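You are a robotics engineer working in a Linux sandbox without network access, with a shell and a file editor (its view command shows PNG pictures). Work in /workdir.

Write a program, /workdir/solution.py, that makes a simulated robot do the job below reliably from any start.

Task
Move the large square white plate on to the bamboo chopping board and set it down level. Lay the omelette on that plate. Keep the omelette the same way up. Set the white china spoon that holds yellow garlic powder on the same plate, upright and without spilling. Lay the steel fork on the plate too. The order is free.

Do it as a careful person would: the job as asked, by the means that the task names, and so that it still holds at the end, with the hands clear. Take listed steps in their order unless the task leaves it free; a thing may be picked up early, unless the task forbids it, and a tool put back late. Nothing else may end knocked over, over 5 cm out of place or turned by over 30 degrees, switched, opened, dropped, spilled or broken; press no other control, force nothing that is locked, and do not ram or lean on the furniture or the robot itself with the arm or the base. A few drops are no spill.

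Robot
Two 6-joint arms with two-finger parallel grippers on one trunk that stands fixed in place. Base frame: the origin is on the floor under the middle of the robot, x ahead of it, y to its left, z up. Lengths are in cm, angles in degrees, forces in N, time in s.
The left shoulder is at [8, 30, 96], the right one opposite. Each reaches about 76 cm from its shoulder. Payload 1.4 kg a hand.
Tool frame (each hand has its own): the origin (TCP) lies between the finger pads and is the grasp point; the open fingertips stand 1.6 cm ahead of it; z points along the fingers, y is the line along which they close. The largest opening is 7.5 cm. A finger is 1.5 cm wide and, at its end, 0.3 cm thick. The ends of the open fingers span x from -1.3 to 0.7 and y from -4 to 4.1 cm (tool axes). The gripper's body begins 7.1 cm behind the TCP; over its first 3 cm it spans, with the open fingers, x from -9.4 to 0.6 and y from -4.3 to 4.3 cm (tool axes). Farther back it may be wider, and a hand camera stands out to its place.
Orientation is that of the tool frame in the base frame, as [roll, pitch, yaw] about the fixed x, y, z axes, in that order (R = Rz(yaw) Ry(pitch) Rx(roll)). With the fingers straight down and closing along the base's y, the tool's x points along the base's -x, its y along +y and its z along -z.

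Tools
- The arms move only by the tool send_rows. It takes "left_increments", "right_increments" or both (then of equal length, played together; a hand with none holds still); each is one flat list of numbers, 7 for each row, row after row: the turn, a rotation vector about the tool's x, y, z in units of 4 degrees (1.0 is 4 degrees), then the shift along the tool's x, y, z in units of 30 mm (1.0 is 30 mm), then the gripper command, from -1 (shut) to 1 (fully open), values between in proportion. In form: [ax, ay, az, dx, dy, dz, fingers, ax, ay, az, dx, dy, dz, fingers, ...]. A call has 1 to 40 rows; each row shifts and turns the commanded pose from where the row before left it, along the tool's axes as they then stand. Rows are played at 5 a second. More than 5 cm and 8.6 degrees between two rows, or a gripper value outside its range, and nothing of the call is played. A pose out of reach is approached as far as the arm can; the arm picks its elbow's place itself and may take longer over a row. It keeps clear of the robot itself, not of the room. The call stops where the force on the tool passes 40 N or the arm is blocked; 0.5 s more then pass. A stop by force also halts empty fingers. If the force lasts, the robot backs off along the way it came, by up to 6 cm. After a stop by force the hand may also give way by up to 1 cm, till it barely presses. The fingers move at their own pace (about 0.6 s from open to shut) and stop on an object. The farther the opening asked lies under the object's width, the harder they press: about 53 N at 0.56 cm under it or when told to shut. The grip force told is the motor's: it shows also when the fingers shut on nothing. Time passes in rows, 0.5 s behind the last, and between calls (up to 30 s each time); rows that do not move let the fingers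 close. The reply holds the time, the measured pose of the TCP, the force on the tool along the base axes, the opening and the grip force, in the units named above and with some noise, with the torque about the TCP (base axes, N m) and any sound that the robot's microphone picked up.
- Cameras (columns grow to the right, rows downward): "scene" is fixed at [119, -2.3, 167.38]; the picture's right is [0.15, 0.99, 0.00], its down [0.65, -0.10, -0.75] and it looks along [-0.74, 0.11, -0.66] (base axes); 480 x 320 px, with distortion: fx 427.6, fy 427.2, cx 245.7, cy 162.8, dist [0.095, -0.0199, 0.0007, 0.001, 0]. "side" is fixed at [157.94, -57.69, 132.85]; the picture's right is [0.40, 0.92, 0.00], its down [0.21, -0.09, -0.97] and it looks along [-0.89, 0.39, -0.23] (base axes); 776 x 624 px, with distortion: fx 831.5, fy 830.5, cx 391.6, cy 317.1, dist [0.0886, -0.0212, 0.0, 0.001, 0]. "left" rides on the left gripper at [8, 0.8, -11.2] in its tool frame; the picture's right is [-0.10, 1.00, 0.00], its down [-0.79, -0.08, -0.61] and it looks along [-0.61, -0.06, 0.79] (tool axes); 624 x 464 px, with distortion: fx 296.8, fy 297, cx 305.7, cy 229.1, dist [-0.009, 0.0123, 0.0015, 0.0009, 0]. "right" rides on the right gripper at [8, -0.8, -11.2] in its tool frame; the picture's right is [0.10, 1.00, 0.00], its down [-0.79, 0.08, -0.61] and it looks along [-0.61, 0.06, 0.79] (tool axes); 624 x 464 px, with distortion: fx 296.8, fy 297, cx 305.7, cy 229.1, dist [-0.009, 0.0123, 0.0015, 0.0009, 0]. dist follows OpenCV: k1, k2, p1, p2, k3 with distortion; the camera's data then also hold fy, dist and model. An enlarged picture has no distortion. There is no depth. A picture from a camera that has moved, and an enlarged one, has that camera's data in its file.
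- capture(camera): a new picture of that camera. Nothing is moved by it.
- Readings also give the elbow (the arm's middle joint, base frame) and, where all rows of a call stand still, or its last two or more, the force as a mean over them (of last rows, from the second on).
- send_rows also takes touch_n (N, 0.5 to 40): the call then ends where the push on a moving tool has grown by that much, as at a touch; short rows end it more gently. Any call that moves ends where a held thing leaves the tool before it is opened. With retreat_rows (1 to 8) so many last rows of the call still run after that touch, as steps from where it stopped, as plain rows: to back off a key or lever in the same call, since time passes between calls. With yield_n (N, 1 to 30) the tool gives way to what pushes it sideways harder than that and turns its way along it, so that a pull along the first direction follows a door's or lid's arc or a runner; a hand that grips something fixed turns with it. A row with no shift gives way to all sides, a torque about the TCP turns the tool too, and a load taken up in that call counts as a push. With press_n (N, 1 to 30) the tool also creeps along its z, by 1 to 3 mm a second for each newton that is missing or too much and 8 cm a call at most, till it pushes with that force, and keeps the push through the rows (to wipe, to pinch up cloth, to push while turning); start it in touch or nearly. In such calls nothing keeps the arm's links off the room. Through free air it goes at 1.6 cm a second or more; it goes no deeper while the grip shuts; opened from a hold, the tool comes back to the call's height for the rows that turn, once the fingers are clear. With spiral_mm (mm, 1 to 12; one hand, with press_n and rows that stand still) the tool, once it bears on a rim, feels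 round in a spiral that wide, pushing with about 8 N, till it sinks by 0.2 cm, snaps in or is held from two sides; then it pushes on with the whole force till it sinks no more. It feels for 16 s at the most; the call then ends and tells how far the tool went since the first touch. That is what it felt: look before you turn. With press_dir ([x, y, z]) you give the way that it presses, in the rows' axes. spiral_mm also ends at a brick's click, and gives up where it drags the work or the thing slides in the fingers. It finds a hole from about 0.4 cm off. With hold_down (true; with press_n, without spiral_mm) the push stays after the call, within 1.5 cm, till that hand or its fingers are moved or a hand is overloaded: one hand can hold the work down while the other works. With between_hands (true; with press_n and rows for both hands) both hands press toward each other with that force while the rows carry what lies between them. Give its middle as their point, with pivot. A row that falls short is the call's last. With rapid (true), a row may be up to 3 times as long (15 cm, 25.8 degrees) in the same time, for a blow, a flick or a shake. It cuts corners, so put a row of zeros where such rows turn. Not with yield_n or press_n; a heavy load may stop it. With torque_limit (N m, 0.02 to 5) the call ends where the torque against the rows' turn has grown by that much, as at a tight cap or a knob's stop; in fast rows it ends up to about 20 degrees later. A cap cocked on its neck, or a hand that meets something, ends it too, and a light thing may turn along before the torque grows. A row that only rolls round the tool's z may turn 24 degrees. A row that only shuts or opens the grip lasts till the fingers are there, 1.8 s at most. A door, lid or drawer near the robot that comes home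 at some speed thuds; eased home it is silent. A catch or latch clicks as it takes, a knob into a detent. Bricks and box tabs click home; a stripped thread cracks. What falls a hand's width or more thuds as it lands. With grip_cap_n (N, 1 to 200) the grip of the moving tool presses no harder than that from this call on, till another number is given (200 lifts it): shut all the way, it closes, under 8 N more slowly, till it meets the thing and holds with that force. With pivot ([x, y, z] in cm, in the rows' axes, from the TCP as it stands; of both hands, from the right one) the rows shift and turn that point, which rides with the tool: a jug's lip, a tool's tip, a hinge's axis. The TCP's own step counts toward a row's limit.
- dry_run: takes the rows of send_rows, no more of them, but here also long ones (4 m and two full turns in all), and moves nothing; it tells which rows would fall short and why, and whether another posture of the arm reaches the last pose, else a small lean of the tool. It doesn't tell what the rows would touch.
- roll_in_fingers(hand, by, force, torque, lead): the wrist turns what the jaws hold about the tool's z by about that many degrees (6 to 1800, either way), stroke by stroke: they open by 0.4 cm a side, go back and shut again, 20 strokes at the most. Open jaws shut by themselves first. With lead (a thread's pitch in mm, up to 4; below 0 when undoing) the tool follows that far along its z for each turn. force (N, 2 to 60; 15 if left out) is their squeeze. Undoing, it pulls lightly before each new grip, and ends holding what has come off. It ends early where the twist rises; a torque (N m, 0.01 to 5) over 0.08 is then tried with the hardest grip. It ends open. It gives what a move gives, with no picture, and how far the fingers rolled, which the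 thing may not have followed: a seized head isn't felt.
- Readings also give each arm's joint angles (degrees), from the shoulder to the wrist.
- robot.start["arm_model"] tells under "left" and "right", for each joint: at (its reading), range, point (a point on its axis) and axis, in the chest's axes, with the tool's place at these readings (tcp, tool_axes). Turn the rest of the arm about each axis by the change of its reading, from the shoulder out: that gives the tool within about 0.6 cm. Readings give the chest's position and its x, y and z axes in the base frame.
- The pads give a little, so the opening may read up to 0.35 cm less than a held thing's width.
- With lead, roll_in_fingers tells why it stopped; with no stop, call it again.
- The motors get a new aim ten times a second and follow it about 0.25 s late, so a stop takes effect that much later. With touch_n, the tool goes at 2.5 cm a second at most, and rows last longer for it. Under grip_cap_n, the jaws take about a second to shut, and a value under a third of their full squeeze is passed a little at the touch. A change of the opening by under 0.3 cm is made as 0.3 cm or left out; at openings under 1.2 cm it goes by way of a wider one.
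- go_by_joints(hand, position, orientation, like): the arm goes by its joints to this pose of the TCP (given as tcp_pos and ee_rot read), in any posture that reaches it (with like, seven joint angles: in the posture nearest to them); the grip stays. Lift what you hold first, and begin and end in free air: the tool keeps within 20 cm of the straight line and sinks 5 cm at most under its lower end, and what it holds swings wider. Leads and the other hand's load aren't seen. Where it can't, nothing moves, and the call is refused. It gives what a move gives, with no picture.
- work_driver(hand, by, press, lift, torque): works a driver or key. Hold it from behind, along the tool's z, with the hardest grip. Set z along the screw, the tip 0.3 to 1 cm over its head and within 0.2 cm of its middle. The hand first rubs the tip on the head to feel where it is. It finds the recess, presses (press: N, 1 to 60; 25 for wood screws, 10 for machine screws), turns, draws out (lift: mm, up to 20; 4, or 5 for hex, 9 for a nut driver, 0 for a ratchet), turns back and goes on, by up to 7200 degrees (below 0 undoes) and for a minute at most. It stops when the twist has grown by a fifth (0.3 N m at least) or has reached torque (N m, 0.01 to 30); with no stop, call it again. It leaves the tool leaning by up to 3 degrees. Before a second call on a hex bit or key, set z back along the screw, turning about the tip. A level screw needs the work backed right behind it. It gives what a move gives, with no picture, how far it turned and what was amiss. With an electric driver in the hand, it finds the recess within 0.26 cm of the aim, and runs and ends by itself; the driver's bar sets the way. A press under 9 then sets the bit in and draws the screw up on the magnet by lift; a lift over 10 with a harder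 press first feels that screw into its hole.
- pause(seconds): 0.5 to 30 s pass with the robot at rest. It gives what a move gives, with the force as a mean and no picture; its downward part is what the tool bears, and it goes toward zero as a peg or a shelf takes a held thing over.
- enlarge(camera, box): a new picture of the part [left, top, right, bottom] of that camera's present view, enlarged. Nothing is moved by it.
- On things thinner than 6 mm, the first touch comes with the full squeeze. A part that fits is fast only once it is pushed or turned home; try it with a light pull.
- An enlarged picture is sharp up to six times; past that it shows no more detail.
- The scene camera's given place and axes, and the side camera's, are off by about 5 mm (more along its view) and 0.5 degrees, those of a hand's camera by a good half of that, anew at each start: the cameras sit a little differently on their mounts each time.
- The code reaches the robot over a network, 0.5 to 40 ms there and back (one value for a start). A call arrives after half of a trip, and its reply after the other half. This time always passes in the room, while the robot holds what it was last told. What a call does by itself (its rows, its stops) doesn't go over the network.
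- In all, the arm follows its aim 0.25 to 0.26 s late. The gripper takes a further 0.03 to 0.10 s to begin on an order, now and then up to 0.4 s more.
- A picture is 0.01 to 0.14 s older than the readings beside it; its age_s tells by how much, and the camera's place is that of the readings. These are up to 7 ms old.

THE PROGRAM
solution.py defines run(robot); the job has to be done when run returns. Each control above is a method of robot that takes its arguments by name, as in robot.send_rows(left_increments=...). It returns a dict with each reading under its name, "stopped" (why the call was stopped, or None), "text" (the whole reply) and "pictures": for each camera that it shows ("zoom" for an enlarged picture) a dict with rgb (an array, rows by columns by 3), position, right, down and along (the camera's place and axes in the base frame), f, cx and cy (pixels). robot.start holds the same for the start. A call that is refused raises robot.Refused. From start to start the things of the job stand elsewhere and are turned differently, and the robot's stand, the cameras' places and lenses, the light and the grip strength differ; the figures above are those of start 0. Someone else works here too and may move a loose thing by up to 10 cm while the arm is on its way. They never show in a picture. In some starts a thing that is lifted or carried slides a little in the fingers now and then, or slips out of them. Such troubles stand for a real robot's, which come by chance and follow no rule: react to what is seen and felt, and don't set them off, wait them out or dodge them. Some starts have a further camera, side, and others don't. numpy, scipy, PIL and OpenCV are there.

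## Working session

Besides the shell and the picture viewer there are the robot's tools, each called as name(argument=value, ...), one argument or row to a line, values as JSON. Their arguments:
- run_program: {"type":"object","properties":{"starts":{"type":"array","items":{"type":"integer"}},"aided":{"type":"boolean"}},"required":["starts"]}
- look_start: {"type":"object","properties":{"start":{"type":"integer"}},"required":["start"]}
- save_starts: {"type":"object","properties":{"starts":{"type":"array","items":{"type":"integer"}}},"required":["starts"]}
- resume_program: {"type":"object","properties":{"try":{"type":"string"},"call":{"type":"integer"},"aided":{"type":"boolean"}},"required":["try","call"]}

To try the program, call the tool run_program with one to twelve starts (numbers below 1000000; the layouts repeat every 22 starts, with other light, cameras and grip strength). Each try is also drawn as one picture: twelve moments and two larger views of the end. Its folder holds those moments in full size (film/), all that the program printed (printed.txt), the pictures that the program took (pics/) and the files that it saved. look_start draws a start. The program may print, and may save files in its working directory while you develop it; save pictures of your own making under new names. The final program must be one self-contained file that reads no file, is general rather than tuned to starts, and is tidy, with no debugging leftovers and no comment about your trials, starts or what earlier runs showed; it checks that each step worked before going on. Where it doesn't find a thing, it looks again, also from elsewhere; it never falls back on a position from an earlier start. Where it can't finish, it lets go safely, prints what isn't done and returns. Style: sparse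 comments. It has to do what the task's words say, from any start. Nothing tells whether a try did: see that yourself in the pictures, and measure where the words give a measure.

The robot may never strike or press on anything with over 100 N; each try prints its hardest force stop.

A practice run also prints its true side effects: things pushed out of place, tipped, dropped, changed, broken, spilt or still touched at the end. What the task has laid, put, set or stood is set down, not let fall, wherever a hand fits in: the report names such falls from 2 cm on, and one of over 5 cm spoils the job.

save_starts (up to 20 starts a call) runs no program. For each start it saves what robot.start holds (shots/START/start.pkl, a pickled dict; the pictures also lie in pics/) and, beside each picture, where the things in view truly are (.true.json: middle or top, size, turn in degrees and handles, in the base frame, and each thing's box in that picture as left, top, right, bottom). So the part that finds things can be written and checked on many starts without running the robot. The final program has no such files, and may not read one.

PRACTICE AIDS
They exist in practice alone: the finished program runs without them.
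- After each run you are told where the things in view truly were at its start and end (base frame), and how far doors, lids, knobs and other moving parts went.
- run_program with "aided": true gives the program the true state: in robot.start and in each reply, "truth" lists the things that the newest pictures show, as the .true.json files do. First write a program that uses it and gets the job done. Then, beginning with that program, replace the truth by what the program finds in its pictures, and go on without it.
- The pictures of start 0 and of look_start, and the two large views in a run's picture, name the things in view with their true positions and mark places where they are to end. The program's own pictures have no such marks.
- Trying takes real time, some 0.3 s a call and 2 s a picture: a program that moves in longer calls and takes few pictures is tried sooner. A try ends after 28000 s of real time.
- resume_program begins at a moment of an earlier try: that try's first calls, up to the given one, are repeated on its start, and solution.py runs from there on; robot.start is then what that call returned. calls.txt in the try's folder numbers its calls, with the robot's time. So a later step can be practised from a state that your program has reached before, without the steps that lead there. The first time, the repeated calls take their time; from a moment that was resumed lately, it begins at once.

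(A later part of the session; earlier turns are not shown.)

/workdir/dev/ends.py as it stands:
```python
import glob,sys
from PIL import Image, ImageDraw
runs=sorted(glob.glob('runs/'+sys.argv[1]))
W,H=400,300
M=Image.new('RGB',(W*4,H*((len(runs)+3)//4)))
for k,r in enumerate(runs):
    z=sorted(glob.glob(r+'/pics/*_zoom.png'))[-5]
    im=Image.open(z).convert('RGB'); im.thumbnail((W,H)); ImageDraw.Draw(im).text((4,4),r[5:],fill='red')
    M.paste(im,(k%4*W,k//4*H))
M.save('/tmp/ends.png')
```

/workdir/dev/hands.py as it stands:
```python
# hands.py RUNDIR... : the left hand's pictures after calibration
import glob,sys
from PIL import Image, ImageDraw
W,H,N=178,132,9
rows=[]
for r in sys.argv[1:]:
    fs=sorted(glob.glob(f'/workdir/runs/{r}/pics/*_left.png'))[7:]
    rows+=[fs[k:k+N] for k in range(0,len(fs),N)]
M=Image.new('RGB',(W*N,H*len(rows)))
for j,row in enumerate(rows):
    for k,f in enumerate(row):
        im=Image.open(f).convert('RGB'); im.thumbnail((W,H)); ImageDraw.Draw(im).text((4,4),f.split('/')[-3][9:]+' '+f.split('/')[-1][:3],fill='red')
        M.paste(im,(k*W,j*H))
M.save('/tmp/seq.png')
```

run_program(
  starts=[590676,405164,264722,563705,232307,105921,202272,893118,892433,643559,184871],
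)

```text
start 590676: the program ran to its end; ended at 299 s after 161 calls; force stops 0; side effects: none; picture: runs/090_start590676/film.png
truly, at the start (base frame, cm): square dinner plate middle [50.0, -12.0, 93.1], turned -90.0 degrees; chopping board top [50.7, 10.5, 91.7], turned 0.0 degrees; omelette middle [46.5, 33.0, 91.0]; china garlic spoon middle [56.3, 32.0, 91.4], turned -147.0 degrees; fork middle [44.8, 45.5, 91.1], turned 12.0 degrees; bamboo chopping board middle [49.0, 13.0, 90.9], turned 0.0 degrees; kitchen scale tare button middle [39.4, -17.5, 91.9], slid to -0.0 (shut 0.0, open 0.2); kitchen scale middle [48.0, -12.0, 90.9], turned -90.0 degrees
truly, at the end (base frame, cm): square dinner plate middle [49.2, 11.6, 93.0], turned -90.0 degrees; chopping board top [50.7, 10.5, 91.7], turned 0.0 degrees; omelette middle [46.5, 8.1, 93.5]; china garlic spoon middle [52.2, 15.4, 93.9], turned 155.0 degrees; fork middle [49.3, 12.0, 94.1], turned -24.0 degrees; kitchen scale tare button middle [39.4, -17.5, 91.9], slid to -0.0 (shut 0.0, open 0.2); bamboo chopping board middle [49.0, 13.0, 90.9], turned 0.0 degrees
truly, parts that move: kitchen scale tare button slides from 0 (shut) to 2 (open) mm: -0 at the start, -0 to -0 on the way, -0 at the end; top right island drawer slides from 0 (shut) to 475 (open) mm: 0 at the start, 0 to 0 on the way, 0 at the end; second right island drawer slides from 0 (shut) to 475 (open) mm: 0 at the start, 0 to 0 on the way, 0 at the end

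start 405164: the program ran to its end; ended at 292 s after 158 calls; force stops 0; side effects: none; picture: runs/090_start405164/film.png
truly, at the start (base frame, cm): square dinner plate middle [50.0, -22.0, 93.1], turned -90.0 degrees; chopping board top [50.7, 0.5, 91.7], turned 0.0 degrees; omelette middle [46.5, 23.0, 91.0]; china garlic spoon middle [56.9, 20.2, 91.4], turned -170.0 degrees; fork middle [43.2, 34.4, 91.1], turned 64.0 degrees; kitchen scale tare button middle [39.4, -27.5, 91.9], slid to -0.0 (shut 0.0, open 0.2); bamboo chopping board middle [49.0, 3.0, 90.9], turned 0.0 degrees; kitchen scale middle [48.0, -22.0, 90.9], turned -90.0 degrees
truly, at the end (base frame, cm): square dinner plate middle [48.9, 1.6, 93.0], turned -76.0 degrees; chopping board top [50.7, 0.5, 91.7], turned 0.0 degrees; omelette middle [46.6, -2.0, 93.5]; china garlic spoon middle [52.8, 4.6, 93.9], turned 149.0 degrees; fork middle [49.2, 1.9, 94.1], turned -32.0 degrees; kitchen scale tare button middle [39.4, -27.5, 91.9], slid to -0.0 (shut 0.0, open 0.2); kitchen scale middle [48.0, -22.0, 90.9], turned -90.0 degrees
truly, parts that move: kitchen scale tare button slides from 0 (shut) to 2 (open) mm: -0 at the start, -0 to -0 on the way, -0 at the end; top right island drawer slides from 0 (shut) to 475 (open) mm: 0 at the start, 0 to 0 on the way, 0 at the end; second right island drawer slides from 0 (shut) to 475 (open) mm: 0 at the start, 0 to 0 on the way, 0 at the end

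start 264722: the program ran to its end; ended at 286 s after 162 calls; force stops 0; side effects: none; picture: runs/090_start264722/film.png
truly, at the start (base frame, cm): square dinner plate middle [50.0, -12.0, 93.1], turned -90.0 degrees; chopping board top [50.7, 10.5, 91.7], turned 0.0 degrees; omelette middle [46.5, 33.0, 91.0]; china garlic spoon middle [58.0, 32.1, 91.4], turned -93.0 degrees; fork middle [37.9, 46.8, 91.1], turned -90.0 degrees; bamboo chopping board middle [49.0, 13.0, 90.9], turned 0.0 degrees; kitchen scale tare button middle [39.4, -17.5, 91.9], slid to -0.0 (shut 0.0, open 0.2); kitchen scale middle [48.0, -12.0, 90.9], turned -90.0 degrees
truly, at the end (base frame, cm): square dinner plate middle [49.3, 11.5, 93.0], turned -90.0 degrees; chopping board top [50.7, 10.5, 91.7], turned 0.0 degrees; omelette middle [46.5, 7.7, 93.6]; china garlic spoon middle [52.2, 15.5, 93.9], turned 159.0 degrees; fork middle [49.8, 11.8, 94.1], turned 156.0 degrees; kitchen scale tare button middle [39.4, -17.5, 91.9], slid to -0.0 (shut 0.0, open 0.2); bamboo chopping board middle [49.0, 13.0, 90.9], turned 0.0 degrees; kitchen scale middle [48.0, -12.0, 90.9], turned -90.0 degrees
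truly, parts that move: kitchen scale tare button slides from 0 (shut) to 2 (open) mm: -0 at the start, -0 to -0 on the way, -0 at the end; top right island drawer slides from 0 (shut) to 475 (open) mm: 0 at the start, 0 to 0 on the way, 0 at the end; second right island drawer slides from 0 (shut) to 475 (open) mm: 0 at the start, 0 to 0 on the way, 0 at the end; island cupboard door turns from 0 (shut) to 108 (open) degrees: 0 at the start, 0 to 0 on the way, 0 at the end

start 563705: the program ran to its end; ended at 306 s after 164 calls; force stops 0; side effects: none; picture: runs/090_start563705/film.png
truly, at the start (base frame, cm): square dinner plate middle [50.0, -17.0, 93.1], turned -90.0 degrees; chopping board top [50.7, 5.5, 91.7], turned 0.0 degrees; omelette middle [46.5, 28.0, 91.0]; china garlic spoon middle [57.0, 29.9, 91.4], turned -90.0 degrees; fork middle [38.0, 32.0, 91.1], turned -90.0 degrees; kitchen scale tare button middle [39.4, -22.5, 91.9], slid to -0.0 (shut 0.0, open 0.2); bamboo chopping board middle [49.0, 8.0, 90.9], turned 0.0 degrees; kitchen scale middle [48.0, -17.0, 90.9], turned -90.0 degrees
truly, at the end (base frame, cm): square dinner plate middle [49.1, 6.6, 93.0], turned -90.0 degrees; chopping board top [50.7, 5.5, 91.7], turned 0.0 degrees; omelette middle [46.1, 3.2, 93.6]; china garlic spoon middle [49.7, 10.3, 93.9], turned -7.0 degrees; fork middle [49.7, 7.2, 94.1], turned 151.0 degrees; kitchen scale tare button middle [39.4, -22.5, 91.9], slid to -0.0 (shut 0.0, open 0.2); bamboo chopping board middle [49.0, 8.0, 90.9], turned 0.0 degrees; kitchen scale middle [48.0, -17.0, 90.9], turned -90.0 degrees
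truly, parts that move: kitchen scale tare button slides from 0 (shut) to 2 (open) mm: -0 at the start, -0 to -0 on the way, -0 at the end; top right island drawer slides from 0 (shut) to 475 (open) mm: 0 at the start, 0 to 0 on the way, 0 at the end; second right island drawer slides from 0 (shut) to 475 (open) mm: 0 at the start, 0 to 0 on the way, 0 at the end; island cupboard door turns from 0 (shut) to 108 (open) degrees: 0 at the start, 0 to 0 on the way, 0 at the end

start 232307: the program ran to its end; ended at 307 s after 162 calls; force stops 0; side effects: none; picture: runs/090_start232307/film.png
truly, at the start (base frame, cm): square dinner plate middle [50.0, -12.0, 93.1], turned -90.0 degrees; chopping board top [50.7, 10.5, 91.7], turned 0.0 degrees; omelette middle [46.5, 33.0, 91.0]; china garlic spoon middle [56.4, 43.0, 91.4], turned 178.0 degrees; fork middle [42.7, 47.6, 91.1], turned -74.0 degrees; bamboo chopping board middle [49.0, 13.0, 90.9], turned 0.0 degrees; kitchen scale tare button middle [39.4, -17.5, 91.9], slid to -0.0 (shut 0.0, open 0.2); kitchen scale middle [48.0, -12.0, 90.9], turned -90.0 degrees
truly, at the end (base frame, cm): square dinner plate middle [49.6, 10.9, 93.0], turned -92.0 degrees; chopping board top [50.7, 10.5, 91.7], turned 0.0 degrees; omelette middle [48.8, 6.6, 93.6]; china garlic spoon middle [52.8, 15.0, 93.9], turned 158.0 degrees; fork middle [50.4, 11.5, 94.1], turned 156.0 degrees; kitchen scale tare button middle [39.4, -17.5, 91.9], slid to -0.0 (shut 0.0, open 0.2); bamboo chopping board middle [49.0, 13.0, 90.9], turned 0.0 degrees; kitchen scale middle [48.0, -12.0, 90.9], turned -90.0 degrees
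truly, parts that move: kitchen scale tare button slides from 0 (shut) to 2 (open) mm: -0 at the start, -0 to -0 on the way, -0 at the end; top right island drawer slides from 0 (shut) to 475 (open) mm: 0 at the start, 0 to 0 on the way, 0 at the end; second right island drawer slides from 0 (shut) to 475 (open) mm: 0 at the start, 0 to 0 on the way, 0 at the end

start 105921: the program ran to its end; ended at 296 s after 163 calls; force stops 0; side effects: none; picture: runs/090_start105921/film.png
truly, at the start (base frame, cm): square dinner plate middle [50.0, -12.0, 93.1], turned -90.0 degrees; chopping board top [50.7, 10.5, 91.7], turned 0.0 degrees; omelette middle [46.5, 33.0, 91.0]; china garlic spoon middle [50.6, 43.3, 91.4], turned -153.0 degrees; fork middle [37.2, 40.0, 91.1], turned -97.0 degrees; bamboo chopping board middle [49.0, 13.0, 90.9], turned 0.0 degrees; kitchen scale tare button middle [39.4, -17.5, 91.9], slid to -0.0 (shut 0.0, open 0.2); kitchen scale middle [48.0, -12.0, 90.9], turned -90.0 degrees
truly, at the end (base frame, cm): square dinner plate middle [49.3, 11.4, 93.0], turned -90.0 degrees; chopping board top [50.7, 10.5, 91.7], turned 0.0 degrees; omelette middle [48.4, 6.8, 93.6]; china garlic spoon middle [52.4, 14.9, 93.9], turned 157.0 degrees; fork middle [50.0, 11.6, 94.0], turned 158.0 degrees; kitchen scale tare button middle [39.4, -17.5, 91.9], slid to -0.0 (shut 0.0, open 0.2); bamboo chopping board middle [49.0, 13.0, 90.9], turned 0.0 degrees; kitchen scale middle [48.0, -12.0, 90.9], turned -90.0 degrees
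truly, parts that move: kitchen scale tare button slides from 0 (shut) to 2 (open) mm: -0 at the start, -0 to -0 on the way, -0 at the end; top right island drawer slides from 0 (shut) to 475 (open) mm: 0 at the start, 0 to 0 on the way, 0 at the end; second right island drawer slides from 0 (shut) to 475 (open) mm: 0 at the start, 0 to 0 on the way, 0 at the end; island cupboard door turns from 0 (shut) to 108 (open) degrees: 0 at the start, 0 to 0 on the way, 0 at the end

start 202272: the program ran to its end; ended at 308 s after 174 calls; force stops 0; side effects: none; picture: runs/090_start202272/film.png
truly, at the start (base frame, cm): square dinner plate middle [55.0, -7.0, 93.1], turned -90.0 degrees; chopping board top [55.7, 15.5, 91.7], turned 0.0 degrees; omelette middle [51.5, 38.0, 91.0]; china garlic spoon middle [61.9, 47.1, 91.4], turned 97.0 degrees; fork middle [46.0, 55.9, 91.1], turned -74.0 degrees; kitchen scale tare button middle [44.4, -12.5, 91.9], slid to -0.0 (shut 0.0, open 0.2); bamboo chopping board middle [54.0, 18.0, 90.9], turned 0.0 degrees; kitchen scale middle [53.0, -7.0, 90.9], turned -90.0 degrees; top right island drawer middle [62.7, -13.0, 77.9], slid to 0.0 (shut 0.0, open 47.5); island cupboard door middle [42.9, 44.9, 51.0], turned to 0.0 degrees (shut 0.0, open 108.0); second right island drawer middle [62.7, -13.0, 63.5], slid to 0.0 (shut 0.0, open 47.5)
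truly, at the end (base frame, cm): square dinner plate middle [54.4, 16.6, 93.0], turned -90.0 degrees; chopping board top [55.7, 15.5, 91.7], turned 0.0 degrees; omelette middle [52.3, 12.3, 93.6]; china garlic spoon middle [55.1, 21.1, 93.9], turned -42.0 degrees; fork middle [54.8, 16.5, 94.1], turned 167.0 degrees; bamboo chopping board middle [54.0, 18.0, 90.9], turned 0.0 degrees
truly, parts that move: kitchen scale tare button slides from 0 (shut) to 2 (open) mm: -0 at the start, -0 to -0 on the way, -0 at the end; top right island drawer slides from 0 (shut) to 475 (open) mm: 0 at the start, 0 to 0 on the way, 0 at the end; island cupboard door turns from 0 (shut) to 108 (open) degrees: 0 at the start, 0 to 0 on the way, 0 at the end; second right island drawer slides from 0 (shut) to 475 (open) mm: 0 at the start, 0 to 0 on the way, 0 at the end

start 893118: the program ran to its end; ended at 298 s after 161 calls; force stops 0; side effects: none; picture: runs/090_start893118/film.png
truly, at the start (base frame, cm): square dinner plate middle [50.0, -12.0, 93.1], turned -90.0 degrees; chopping board top [50.7, 10.5, 91.7], turned 0.0 degrees; omelette middle [46.5, 33.0, 91.0]; china garlic spoon middle [55.1, 38.8, 91.4], turned -90.0 degrees; fork middle [43.9, 44.9, 91.1], turned 70.0 degrees; bamboo chopping board middle [49.0, 13.0, 90.9], turned 0.0 degrees; kitchen scale tare button middle [39.4, -17.5, 91.9], slid to -0.0 (shut 0.0, open 0.2); kitchen scale middle [48.0, -12.0, 90.9], turned -90.0 degrees
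truly, at the end (base frame, cm): square dinner plate middle [49.1, 11.5, 93.0], turned -90.0 degrees; chopping board top [50.7, 10.5, 91.7], turned 0.0 degrees; omelette middle [46.2, 7.7, 93.6]; china garlic spoon middle [51.7, 15.8, 93.9], turned 159.0 degrees; fork middle [48.9, 12.6, 94.1], turned -22.0 degrees; kitchen scale tare button middle [39.4, -17.5, 91.9], slid to -0.0 (shut 0.0, open 0.2); bamboo chopping board middle [49.0, 13.0, 90.9], turned 0.0 degrees
truly, parts that move: kitchen scale tare button slides from 0 (shut) to 2 (open) mm: -0 at the start, -0 to -0 on the way, -0 at the end; top right island drawer slides from 0 (shut) to 475 (open) mm: 0 at the start, 0 to 0 on the way, 0 at the end; second right island drawer slides from 0 (shut) to 475 (open) mm: 0 at the start, 0 to 0 on the way, 0 at the end; island cupboard door turns from 0 (shut) to 108 (open) degrees: 0 at the start, 0 to 0 on the way, 0 at the end

start 892433: the program ran to its end; ended at 291 s after 160 calls; force stops 0; side effects: none; picture: runs/090_start892433/film.png
truly, at the start (base frame, cm): square dinner plate middle [55.0, -7.0, 93.1], turned -90.0 degrees; chopping board top [55.7, 15.5, 91.7], turned 0.0 degrees; omelette middle [51.5, 38.0, 91.0]; china garlic spoon middle [62.0, 39.9, 91.4], turned -90.0 degrees; fork middle [43.0, 42.0, 91.1], turned -90.0 degrees; kitchen scale tare button middle [44.4, -12.5, 91.9], slid to -0.0 (shut 0.0, open 0.2); bamboo chopping board middle [54.0, 18.0, 90.9], turned 0.0 degrees; kitchen scale middle [53.0, -7.0, 90.9], turned -90.0 degrees; top right island drawer middle [62.7, -13.0, 77.9], slid to 0.0 (shut 0.0, open 47.5); island cupboard door middle [42.9, 44.9, 51.0], turned to 0.0 degrees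 (shut 0.0, open 108.0); second right island drawer middle [62.7, -13.0, 63.5], slid to 0.0 (shut 0.0, open 47.5)
truly, at the end (base frame, cm): square dinner plate middle [54.4, 16.7, 93.0], turned -90.0 degrees; chopping board top [55.7, 15.5, 91.7], turned 0.0 degrees; omelette middle [52.7, 12.5, 93.5]; china garlic spoon middle [54.4, 21.6, 93.9], turned -15.0 degrees; fork middle [54.6, 17.1, 94.1], turned 165.0 degrees; bamboo chopping board middle [54.0, 18.0, 90.9], turned 0.0 degrees; kitchen scale tare button middle [44.4, -12.5, 91.9], slid to -0.0 (shut 0.0, open 0.2)
truly, parts that move: kitchen scale tare button slides from 0 (shut) to 2 (open) mm: -0 at the start, -0 to -0 on the way, -0 at the end; top right island drawer slides from 0 (shut) to 475 (open) mm: 0 at the start, 0 to 0 on the way, 0 at the end; island cupboard door turns from 0 (shut) to 108 (open) degrees: 0 at the start, 0 to 0 on the way, 0 at the end; second right island drawer slides from 0 (shut) to 475 (open) mm: 0 at the start, 0 to 0 on the way, 0 at the end

start 643559: the program ran to its end; ended at 288 s after 159 calls; force stops 0; side effects: none; picture: runs/090_start643559/film.png
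truly, at the start (base frame, cm): square dinner plate middle [50.0, -12.0, 93.1], turned -90.0 degrees; chopping board top [50.7, 10.5, 91.7], turned 0.0 degrees; omelette middle [46.5, 33.0, 91.0]; china garlic spoon middle [56.9, 41.3, 91.4], turned 45.0 degrees; fork middle [41.1, 46.8, 91.1], turned 69.0 degrees; bamboo chopping board middle [49.0, 13.0, 90.9], turned 0.0 degrees; kitchen scale tare button middle [39.4, -17.5, 91.9], slid to -0.0 (shut 0.0, open 0.2); kitchen scale middle [48.0, -12.0, 90.9], turned -90.0 degrees
truly, at the end (base frame, cm): square dinner plate middle [49.2, 11.4, 93.0], turned -90.0 degrees; chopping board top [50.7, 10.5, 91.7], turned 0.0 degrees; omelette middle [46.3, 7.5, 93.6]; china garlic spoon middle [49.9, 16.0, 93.9], turned -24.0 degrees; fork middle [49.6, 11.9, 94.2], turned -21.0 degrees; kitchen scale tare button middle [39.4, -17.5, 91.9], slid to -0.0 (shut 0.0, open 0.2); bamboo chopping board middle [49.0, 13.0, 90.9], turned 0.0 degrees
truly, parts that move: kitchen scale tare button slides from 0 (shut) to 2 (open) mm: -0 at the start, -0 to -0 on the way, -0 at the end; top right island drawer slides from 0 (shut) to 475 (open) mm: 0 at the start, 0 to 0 on the way, 0 at the end; second right island drawer slides from 0 (shut) to 475 (open) mm: 0 at the start, 0 to 0 on the way, 0 at the end

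start 184871: the program ran to its end; ended at 306 s after 159 calls; force stops 0; side effects: none; picture: runs/090_start184871/film.png
truly, at the start (base frame, cm): square dinner plate middle [50.0, -12.0, 93.1], turned -90.0 degrees; chopping board top [50.7, 10.5, 91.7], turned 0.0 degrees; omelette middle [46.5, 33.0, 91.0]; china garlic spoon middle [48.3, 41.4, 91.4], turned 47.0 degrees; fork middle [35.0, 41.0, 91.1], turned -90.0 degrees; bamboo chopping board middle [49.0, 13.0, 90.9], turned 0.0 degrees; kitchen scale tare button middle [39.4, -17.5, 91.9], slid to -0.0 (shut 0.0, open 0.2); kitchen scale middle [48.0, -12.0, 90.9], turned -90.0 degrees
truly, at the end (base frame, cm): square dinner plate middle [49.4, 11.7, 93.0], turned -90.0 degrees; chopping board top [50.7, 10.5, 91.7], turned 0.0 degrees; omelette middle [47.1, 7.9, 93.5]; china garlic spoon middle [50.1, 16.4, 93.9], turned -21.0 degrees; fork middle [50.1, 12.1, 94.1], turned 157.0 degrees; kitchen scale tare button middle [39.4, -17.5, 91.9], slid to -0.0 (shut 0.0, open 0.2); bamboo chopping board middle [49.0, 13.0, 90.9], turned 0.0 degrees
truly, parts that move: kitchen scale tare button slides from 0 (shut) to 2 (open) mm: -0 at the start, -0 to -0 on the way, -0 at the end; top right island drawer slides from 0 (shut) to 475 (open) mm: 0 at the start, 0 to 0 on the way, 0 at the end; second right island drawer slides from 0 (shut) to 475 (open) mm: 0 at the start, 0 to 0 on the way, 0 at the end; island cupboard door turns from 0 (shut) to 108 (open) degrees: 0 at the start, 0 to 0 on the way, 0 at the end
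```

```bash
cd /workdir && cmp solution.py /tmp/final_g.py && echo same && python3 dev/ends.py '090_*' && ls -la /tmp/ends.png
```

```text
same
-rw-r--r-- 1 agent agent 1607703 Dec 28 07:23 /tmp/ends.png
```

View /tmp/ends.png

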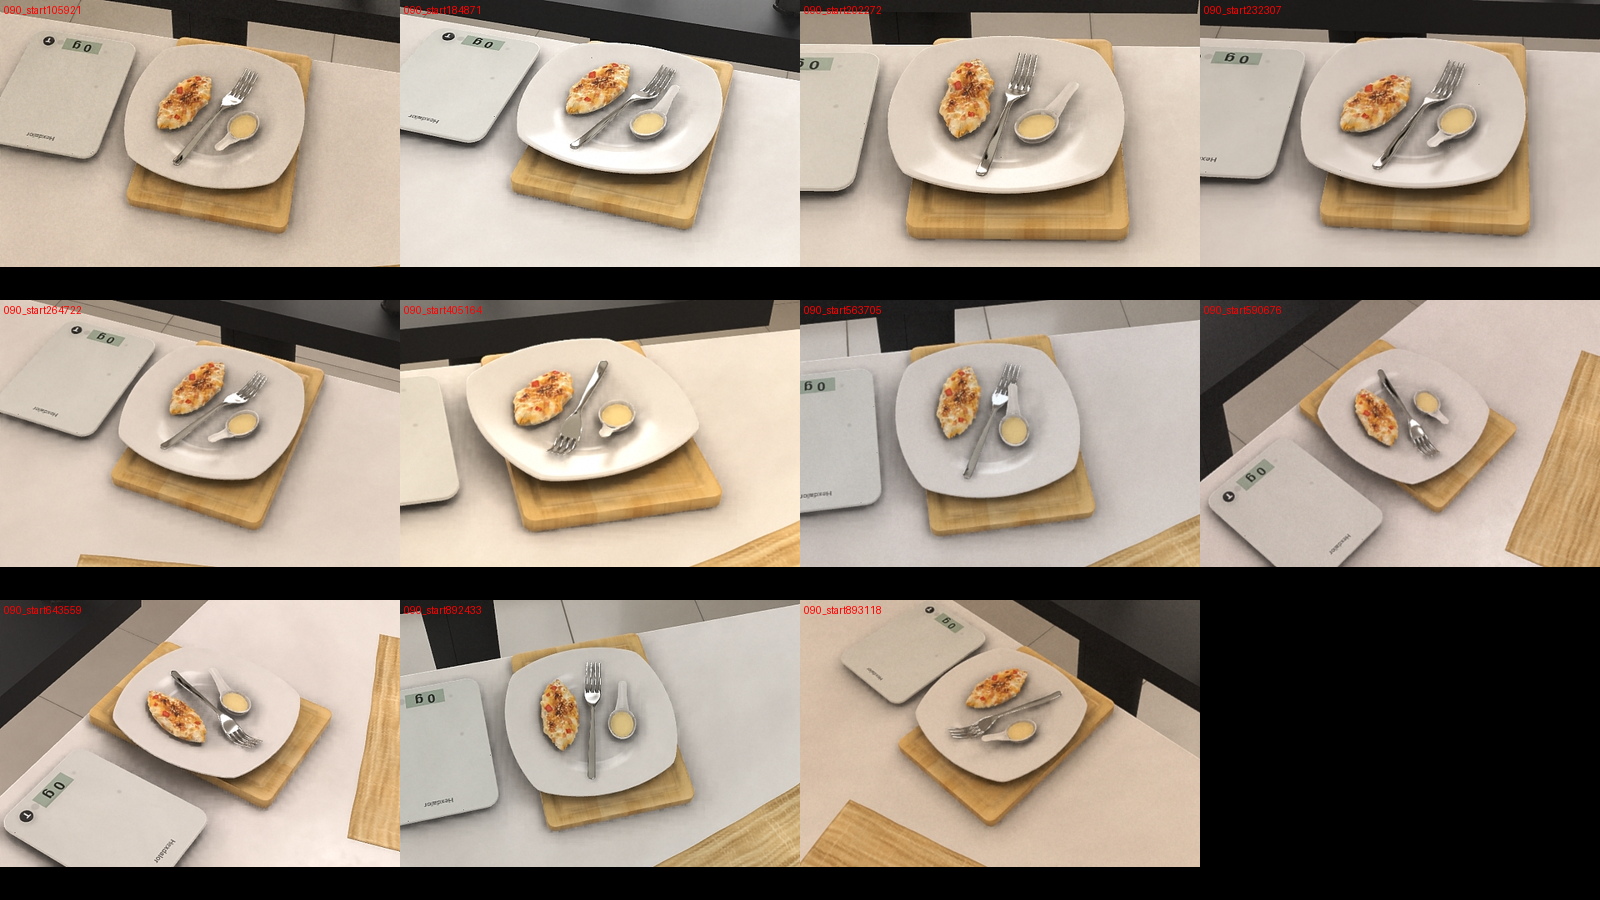

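```bash
cd /workdir && python3 dev/hands.py 090_start202272; ls; ls -d */090_start202272 2>/dev/null
```

```text
dev
pics
runs
shots
solution.py
src
start0
viz
runs/090_start202272
```

View /tmp/seq.png

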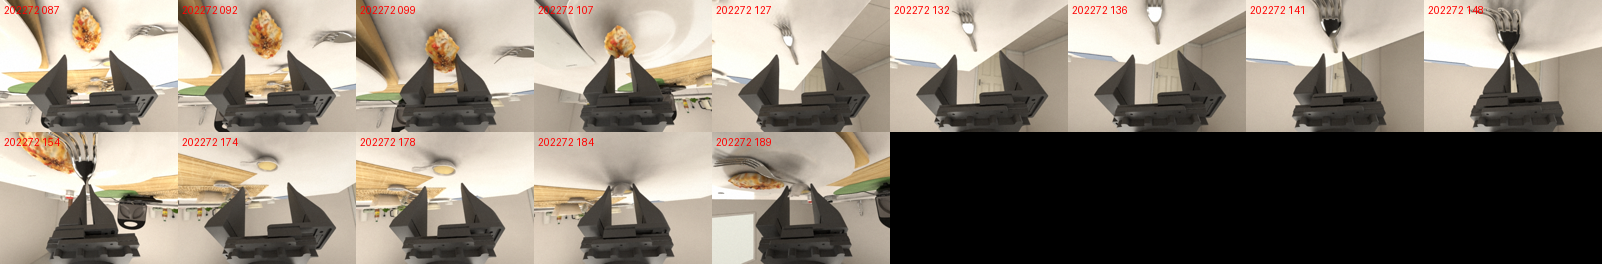

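run_program(
  starts=[192853,4754,9873,304182,312869,241332,242220,419314,454421,288956,779655],
)

```text
start 192853: the program ran to its end; ended at 315 s after 161 calls; force stops 0; side effects: none; picture: runs/091_start192853/film.png
truly, at the start (base frame, cm): square dinner plate middle [55.0, -22.0, 93.1], turned -90.0 degrees; chopping board top [55.7, 0.5, 91.7], turned 0.0 degrees; omelette middle [51.5, 23.0, 91.0]; china garlic spoon middle [58.8, 29.0, 91.4], turned 113.0 degrees; fork middle [41.5, 28.7, 91.1], turned -78.0 degrees; kitchen scale middle [53.0, -22.0, 90.9], turned -90.0 degrees; top right island drawer middle [62.7, -28.0, 77.9], slid to 0.0 (shut 0.0, open 47.5); bamboo chopping board middle [54.0, 3.0, 90.9], turned 0.0 degrees; island cupboard door middle [42.9, 29.9, 51.0], turned to 0.0 degrees (shut 0.0, open 108.0); second right island drawer middle [62.7, -28.0, 63.5], slid to 0.0 (shut 0.0, open 47.5)
truly, at the end (base frame, cm): square dinner plate middle [54.0, 1.1, 93.0], turned -90.0 degrees; chopping board top [55.7, 0.5, 91.7], turned 0.0 degrees; omelette middle [50.5, -2.3, 93.6]; china garlic spoon middle [56.6, 4.4, 93.9], turned 149.0 degrees; fork middle [54.1, 1.3, 94.1], turned -29.0 degrees; kitchen scale tare button middle [44.4, -27.5, 91.9], slid to -0.0 (shut 0.0, open 0.2); kitchen scale middle [53.0, -22.0, 90.9], turned -90.0 degrees
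truly, parts that move: top right island drawer slides from 0 (shut) to 475 (open) mm: 0 at the start, 0 to 0 on the way, 0 at the end; island cupboard door turns from 0 (shut) to 108 (open) degrees: 0 at the start, 0 to 0 on the way, 0 at the end; second right island drawer slides from 0 (shut) to 475 (open) mm: 0 at the start, 0 to 0 on the way, 0 at the end; kitchen scale tare button slides from 0 (shut) to 2 (open) mm: -0 at the start, -0 to -0 on the way, -0 at the end

start 4754: the program ran to its end; ended at 299 s after 159 calls; force stops 0; side effects: none; picture: runs/091_start4754/film.png
truly, at the start (base frame, cm): square dinner plate middle [50.0, -12.0, 93.1], turned -90.0 degrees; chopping board top [50.7, 10.5, 91.7], turned 0.0 degrees; omelette middle [46.5, 33.0, 91.0]; china garlic spoon middle [54.1, 41.5, 91.4], turned 93.0 degrees; fork middle [38.3, 38.6, 91.1], turned -132.0 degrees; bamboo chopping board middle [49.0, 13.0, 90.9], turned 0.0 degrees; kitchen scale tare button middle [39.4, -17.5, 91.9], slid to -0.0 (shut 0.0, open 0.2); kitchen scale middle [48.0, -12.0, 90.9], turned -90.0 degrees
truly, at the end (base frame, cm): square dinner plate middle [49.1, 11.7, 93.0], turned -90.0 degrees; chopping board top [50.7, 10.5, 91.7], turned 0.0 degrees; omelette middle [46.9, 8.1, 93.5]; china garlic spoon middle [49.6, 17.1, 93.9], turned -22.0 degrees; fork middle [49.8, 12.7, 94.1], turned 158.0 degrees; bamboo chopping board middle [49.0, 13.0, 90.9], turned 0.0 degrees; kitchen scale middle [48.0, -12.0, 90.9], turned -90.0 degrees
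truly, parts that move: kitchen scale tare button slides from 0 (shut) to 2 (open) mm: -0 at the start, -0 to -0 on the way, -0 at the end; top right island drawer slides from 0 (shut) to 475 (open) mm: 0 at the start, 0 to 0 on the way, 0 at the end; second right island drawer slides from 0 (shut) to 475 (open) mm: 0 at the start, 0 to 0 on the way, 0 at the end; island cupboard door turns from 0 (shut) to 108 (open) degrees: 0 at the start, 0 to 0 on the way, 0 at the end

start 9873: the program ran to its end; ended at 306 s after 165 calls; force stops 0; side effects: none; picture: runs/091_start9873/film.png
truly, at the start (base frame, cm): square dinner plate middle [55.0, -7.0, 93.1], turned -90.0 degrees; chopping board top [55.7, 15.5, 91.7], turned 0.0 degrees; omelette middle [51.5, 38.0, 91.0]; china garlic spoon middle [56.2, 46.8, 91.4], turned -156.0 degrees; fork middle [42.8, 50.3, 91.1], turned -95.0 degrees; kitchen scale tare button middle [44.4, -12.5, 91.9], slid to -0.0 (shut 0.0, open 0.2); bamboo chopping board middle [54.0, 18.0, 90.9], turned 0.0 degrees; kitchen scale middle [53.0, -7.0, 90.9], turned -90.0 degrees; top right island drawer middle [62.7, -13.0, 77.9], slid to 0.0 (shut 0.0, open 47.5); island cupboard door middle [42.9, 44.9, 51.0], turned to 0.0 degrees (shut 0.0, open 108.0); second right island drawer middle [62.7, -13.0, 63.5], slid to 0.0 (shut 0.0, open 47.5)
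truly, at the end (base frame, cm): square dinner plate middle [55.0, 16.4, 93.0], turned -89.0 degrees; chopping board top [55.7, 15.5, 91.7], turned 0.0 degrees; omelette middle [55.2, 12.3, 93.5]; china garlic spoon middle [57.6, 20.3, 93.9], turned 165.0 degrees; fork middle [56.0, 16.3, 94.0], turned 160.0 degrees; bamboo chopping board middle [54.0, 18.0, 90.9], turned 0.0 degrees; kitchen scale tare button middle [44.4, -12.5, 91.9], slid to -0.0 (shut 0.0, open 0.2)
truly, parts that move: kitchen scale tare button slides from 0 (shut) to 2 (open) mm: -0 at the start, -0 to -0 on the way, -0 at the end; top right island drawer slides from 0 (shut) to 475 (open) mm: 0 at the start, 0 to 0 on the way, 0 at the end; island cupboard door turns from 0 (shut) to 108 (open) degrees: 0 at the start, 0 to 0 on the way, 0 at the end; second right island drawer slides from 0 (shut) to 475 (open) mm: 0 at the start, 0 to 0 on the way, 0 at the end

start 304182: the program ran to its end; ended at 294 s after 165 calls; force stops 0; side effects: none; picture: runs/091_start304182/film.png
truly, at the start (base frame, cm): square dinner plate middle [50.0, -12.0, 93.1], turned -90.0 degrees; chopping board top [50.7, 10.5, 91.7], turned 0.0 degrees; omelette middle [46.5, 33.0, 91.0]; china garlic spoon middle [55.0, 39.7, 91.4], turned 38.0 degrees; fork middle [37.5, 43.9, 91.1], turned 83.0 degrees; bamboo chopping board middle [49.0, 13.0, 90.9], turned 0.0 degrees; kitchen scale tare button middle [39.4, -17.5, 91.9], slid to -0.0 (shut 0.0, open 0.2); kitchen scale middle [48.0, -12.0, 90.9], turned -90.0 degrees
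truly, at the end (base frame, cm): square dinner plate middle [49.2, 11.8, 93.0], turned -90.0 degrees; chopping board top [50.7, 10.5, 91.7], turned 0.0 degrees; omelette middle [48.2, 7.4, 93.6]; china garlic spoon middle [49.6, 16.6, 93.9], turned -24.0 degrees; fork middle [49.2, 12.2, 94.1], turned -22.0 degrees; kitchen scale tare button middle [39.4, -17.5, 91.9], slid to -0.0 (shut 0.0, open 0.2); bamboo chopping board middle [49.0, 13.0, 90.9], turned 0.0 degrees
truly, parts that move: kitchen scale tare button slides from 0 (shut) to 2 (open) mm: -0 at the start, -0 to -0 on the way, -0 at the end; top right island drawer slides from 0 (shut) to 475 (open) mm: 0 at the start, 0 to 0 on the way, 0 at the end; second right island drawer slides from 0 (shut) to 475 (open) mm: 0 at the start, 0 to 0 on the way, 0 at the end; island cupboard door turns from 0 (shut) to 108 (open) degrees: 0 at the start, 0 to 0 on the way, 0 at the end

start 312869: the program ran to its end; ended at 278 s after 159 calls; force stops 0; side effects: none; picture: runs/091_start312869/film.png
truly, at the start (base frame, cm): square dinner plate middle [50.0, -12.0, 93.1], turned -90.0 degrees; chopping board top [50.7, 10.5, 91.7], turned 0.0 degrees; omelette middle [46.5, 33.0, 91.0]; china garlic spoon middle [52.1, 29.6, 91.4], turned -136.0 degrees; fork middle [41.3, 41.4, 91.1], turned 177.0 degrees; bamboo chopping board middle [49.0, 13.0, 90.9], turned 0.0 degrees; kitchen scale tare button middle [39.4, -17.5, 91.9], slid to -0.0 (shut 0.0, open 0.2); kitchen scale middle [48.0, -12.0, 90.9], turned -90.0 degrees
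truly, at the end (base frame, cm): square dinner plate middle [49.3, 11.6, 93.0], turned -90.0 degrees; chopping board top [50.7, 10.5, 91.7], turned 0.0 degrees; omelette middle [48.3, 6.9, 93.6]; china garlic spoon middle [52.4, 15.1, 93.9], turned 156.0 degrees; fork middle [49.7, 12.1, 94.1], turned 157.0 degrees; kitchen scale tare button middle [39.4, -17.5, 91.9], slid to -0.0 (shut 0.0, open 0.2); bamboo chopping board middle [49.0, 13.0, 90.9], turned 0.0 degrees
truly, parts that move: kitchen scale tare button slides from 0 (shut) to 2 (open) mm: -0 at the start, -0 to -0 on the way, -0 at the end; top right island drawer slides from 0 (shut) to 475 (open) mm: 0 at the start, 0 to 0 on the way, 0 at the end; second right island drawer slides from 0 (shut) to 475 (open) mm: 0 at the start, 0 to 0 on the way, 0 at the end; island cupboard door turns from 0 (shut) to 108 (open) degrees: 0 at the start, 0 to 0 on the way, 0 at the end

start 241332: the program ran to its end; ended at 300 s after 161 calls; force stops 0; side effects: none; picture: runs/091_start241332/film.png
truly, at the start (base frame, cm): square dinner plate middle [50.0, -12.0, 93.1], turned -90.0 degrees; chopping board top [50.7, 10.5, 91.7], turned 0.0 degrees; omelette middle [46.5, 33.0, 91.0]; china garlic spoon middle [54.7, 43.5, 91.4], turned -128.0 degrees; fork middle [39.5, 36.7, 91.1], turned 61.0 degrees; bamboo chopping board middle [49.0, 13.0, 90.9], turned 0.0 degrees; kitchen scale tare button middle [39.4, -17.5, 91.9], slid to -0.0 (shut 0.0, open 0.2); kitchen scale middle [48.0, -12.0, 90.9], turned -90.0 degrees
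truly, at the end (base frame, cm): square dinner plate middle [49.2, 11.9, 93.0], turned -90.0 degrees; chopping board top [50.7, 10.5, 91.7], turned 0.0 degrees; omelette middle [48.4, 7.0, 93.6]; china garlic spoon middle [52.4, 15.0, 93.9], turned 155.0 degrees; fork middle [48.8, 12.8, 94.1], turned -20.0 degrees; kitchen scale tare button middle [39.4, -17.5, 91.9], slid to -0.0 (shut 0.0, open 0.2); bamboo chopping board middle [49.0, 13.0, 90.9], turned 0.0 degrees; kitchen scale middle [48.0, -12.0, 90.9], turned -90.0 degrees
truly, parts that move: kitchen scale tare button slides from 0 (shut) to 2 (open) mm: -0 at the start, -0 to -0 on the way, -0 at the end; top right island drawer slides from 0 (shut) to 475 (open) mm: 0 at the start, 0 to 0 on the way, 0 at the end; second right island drawer slides from 0 (shut) to 475 (open) mm: 0 at the start, 0 to 0 on the way, 0 at the end; island cupboard door turns from 0 (shut) to 108 (open) degrees: 0 at the start, 0 to 0 on the way, 0 at the end

start 242220: the program ran to its end; ended at 310 s after 163 calls; force stops 0; side effects: none; picture: runs/091_start242220/film.png
truly, at the start (base frame, cm): square dinner plate middle [50.0, -12.0, 93.1], turned -90.0 degrees; chopping board top [50.7, 10.5, 91.7], turned 0.0 degrees; omelette middle [46.5, 33.0, 91.0]; china garlic spoon middle [57.9, 30.4, 91.4], turned 100.0 degrees; fork middle [35.4, 42.6, 91.1], turned 83.0 degrees; bamboo chopping board middle [49.0, 13.0, 90.9], turned 0.0 degrees; kitchen scale tare button middle [39.4, -17.5, 91.9], slid to -0.0 (shut 0.0, open 0.2); kitchen scale middle [48.0, -12.0, 90.9], turned -90.0 degrees
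truly, at the end (base frame, cm): square dinner plate middle [49.2, 11.8, 93.0], turned -90.0 degrees; chopping board top [50.7, 10.5, 91.7], turned 0.0 degrees; omelette middle [46.7, 7.9, 93.6]; china garlic spoon middle [51.8, 15.7, 93.9], turned 165.0 degrees; fork middle [49.5, 12.3, 94.1], turned -20.0 degrees; bamboo chopping board middle [49.0, 13.0, 90.9], turned 0.0 degrees
truly, parts that move: kitchen scale tare button slides from 0 (shut) to 2 (open) mm: -0 at the start, -0 to -0 on the way, -0 at the end; top right island drawer slides from 0 (shut) to 475 (open) mm: 0 at the start, 0 to 0 on the way, 0 at the end; second right island drawer slides from 0 (shut) to 475 (open) mm: 0 at the start, 0 to 0 on the way, 0 at the end; island cupboard door turns from 0 (shut) to 108 (open) degrees: 0 at the start, 0 to 0 on the way, 0 at the end

start 419314: the program ran to its end; ended at 290 s after 160 calls; force stops 0; side effects: none; picture: runs/091_start419314/film.png
truly, at the start (base frame, cm): square dinner plate middle [50.0, -12.0, 93.1], turned -90.0 degrees; chopping board top [50.7, 10.5, 91.7], turned 0.0 degrees; omelette middle [46.5, 33.0, 91.0]; china garlic spoon middle [57.2, 42.0, 91.4], turned -117.0 degrees; fork middle [43.0, 48.3, 91.1], turned -107.0 degrees; bamboo chopping board middle [49.0, 13.0, 90.9], turned 0.0 degrees; kitchen scale tare button middle [39.4, -17.5, 91.9], slid to -0.0 (shut 0.0, open 0.2); kitchen scale middle [48.0, -12.0, 90.9], turned -90.0 degrees
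truly, at the end (base frame, cm): square dinner plate middle [49.4, 11.7, 93.0], turned -90.0 degrees; chopping board top [50.7, 10.5, 91.7], turned 0.0 degrees; omelette middle [48.6, 7.0, 93.6]; china garlic spoon middle [52.4, 15.3, 93.9], turned 158.0 degrees; fork middle [50.0, 12.1, 94.1], turned 157.0 degrees; kitchen scale tare button middle [39.4, -17.5, 91.9], slid to -0.0 (shut 0.0, open 0.2); bamboo chopping board middle [49.0, 13.0, 90.9], turned 0.0 degrees
truly, parts that move: kitchen scale tare button slides from 0 (shut) to 2 (open) mm: -0 at the start, -0 to -0 on the way, -0 at the end; top right island drawer slides from 0 (shut) to 475 (open) mm: 0 at the start, 0 to 0 on the way, 0 at the end; second right island drawer slides from 0 (shut) to 475 (open) mm: 0 at the start, 0 to 0 on the way, 0 at the end

start 454421: the program ran to its end; ended at 296 s after 164 calls; force stops 0; side effects: none; picture: runs/091_start454421/film.png
truly, at the start (base frame, cm): square dinner plate middle [50.0, -12.0, 93.1], turned -90.0 degrees; chopping board top [50.7, 10.5, 91.7], turned 0.0 degrees; omelette middle [46.5, 33.0, 91.0]; china garlic spoon middle [54.3, 29.4, 91.4], turned -143.0 degrees; fork middle [39.8, 44.7, 91.1], turned 51.0 degrees; bamboo chopping board middle [49.0, 13.0, 90.9], turned 0.0 degrees; kitchen scale tare button middle [39.4, -17.5, 91.9], slid to -0.0 (shut 0.0, open 0.2); kitchen scale middle [48.0, -12.0, 90.9], turned -90.0 degrees
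truly, at the end (base frame, cm): square dinner plate middle [49.4, 11.5, 93.0], turned -90.0 degrees; chopping board top [50.7, 10.5, 91.7], turned 0.0 degrees; omelette middle [48.7, 6.6, 93.6]; china garlic spoon middle [52.5, 15.6, 93.9], turned 167.0 degrees; fork middle [49.3, 12.1, 94.1], turned -20.0 degrees; kitchen scale tare button middle [39.4, -17.5, 91.9], slid to -0.0 (shut 0.0, open 0.2); bamboo chopping board middle [49.0, 13.0, 90.9], turned 0.0 degrees; kitchen scale middle [48.0, -12.0, 90.9], turned -90.0 degrees
truly, parts that move: kitchen scale tare button slides from 0 (shut) to 2 (open) mm: -0 at the start, -0 to -0 on the way, -0 at the end; top right island drawer slides from 0 (shut) to 475 (open) mm: 0 at the start, 0 to 0 on the way, 0 at the end; second right island drawer slides from 0 (shut) to 475 (open) mm: 0 at the start, 0 to 0 on the way, 0 at the end; island cupboard door turns from 0 (shut) to 108 (open) degrees: 0 at the start, 0 to 0 on the way, 0 at the end

start 288956: the program ran to its end; ended at 288 s after 159 calls; force stops 0; side effects: none; picture: runs/091_start288956/film.png
truly, at the start (base frame, cm): square dinner plate middle [50.0, -12.0, 93.1], turned -90.0 degrees; chopping board top [50.7, 10.5, 91.7], turned 0.0 degrees; omelette middle [46.5, 33.0, 91.0]; china garlic spoon middle [55.4, 36.6, 91.4], turned -45.0 degrees; fork middle [36.4, 38.3, 91.1], turned -98.0 degrees; bamboo chopping board middle [49.0, 13.0, 90.9], turned 0.0 degrees; kitchen scale tare button middle [39.4, -17.5, 91.9], slid to -0.0 (shut 0.0, open 0.2); kitchen scale middle [48.0, -12.0, 90.9], turned -90.0 degrees
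truly, at the end (base frame, cm): square dinner plate middle [49.1, 11.8, 93.0], turned -90.0 degrees; chopping board top [50.7, 10.5, 91.7], turned 0.0 degrees; omelette middle [48.3, 7.4, 93.6]; china garlic spoon middle [49.3, 16.6, 93.9], turned -24.0 degrees; fork middle [49.3, 12.0, 94.1], turned 156.0 degrees; kitchen scale tare button middle [39.4, -17.5, 91.9], slid to -0.0 (shut 0.0, open 0.2); bamboo chopping board middle [49.0, 13.0, 90.9], turned 0.0 degrees
truly, parts that move: kitchen scale tare button slides from 0 (shut) to 2 (open) mm: -0 at the start, -0 to -0 on the way, -0 at the end; top right island drawer slides from 0 (shut) to 475 (open) mm: 0 at the start, 0 to 0 on the way, 0 at the end; second right island drawer slides from 0 (shut) to 475 (open) mm: 0 at the start, 0 to 0 on the way, 0 at the end; island cupboard door turns from 0 (shut) to 108 (open) degrees: 0 at the start, 0 to 0 on the way, 0 at the end

start 779655: the program ran to its end; ended at 281 s after 158 calls; force stops 0; side effects: none; picture: runs/091_start779655/film.png
truly, at the start (base frame, cm): square dinner plate middle [50.0, -12.0, 93.1], turned -90.0 degrees; chopping board top [50.7, 10.5, 91.7], turned 0.0 degrees; omelette middle [46.5, 33.0, 91.0]; china garlic spoon middle [54.8, 28.7, 91.4], turned 168.0 degrees; fork middle [43.4, 39.2, 91.1], turned -180.0 degrees; bamboo chopping board middle [49.0, 13.0, 90.9], turned 0.0 degrees; kitchen scale tare button middle [39.4, -17.5, 91.9], slid to -0.0 (shut 0.0, open 0.2); kitchen scale middle [48.0, -12.0, 90.9], turned -90.0 degrees
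truly, at the end (base frame, cm): square dinner plate middle [49.4, 11.9, 93.0], turned -90.0 degrees; chopping board top [50.7, 10.5, 91.7], turned 0.0 degrees; omelette middle [48.5, 7.4, 93.6]; china garlic spoon middle [52.4, 15.6, 93.9], turned 156.0 degrees; fork middle [49.8, 12.2, 94.1], turned 155.0 degrees; kitchen scale tare button middle [39.4, -17.5, 91.9], slid to -0.0 (shut 0.0, open 0.2); bamboo chopping board middle [49.0, 13.0, 90.9], turned 0.0 degrees
truly, parts that move: kitchen scale tare button slides from 0 (shut) to 2 (open) mm: -0 at the start, -0 to -0 on the way, -0 at the end; top right island drawer slides from 0 (shut) to 475 (open) mm: 0 at the start, 0 to 0 on the way, 0 at the end; second right island drawer slides from 0 (shut) to 475 (open) mm: 0 at the start, 0 to 0 on the way, 0 at the end; island cupboard door turns from 0 (shut) to 108 (open) degrees: 0 at the start, 0 to 0 on the way, 0 at the end
```

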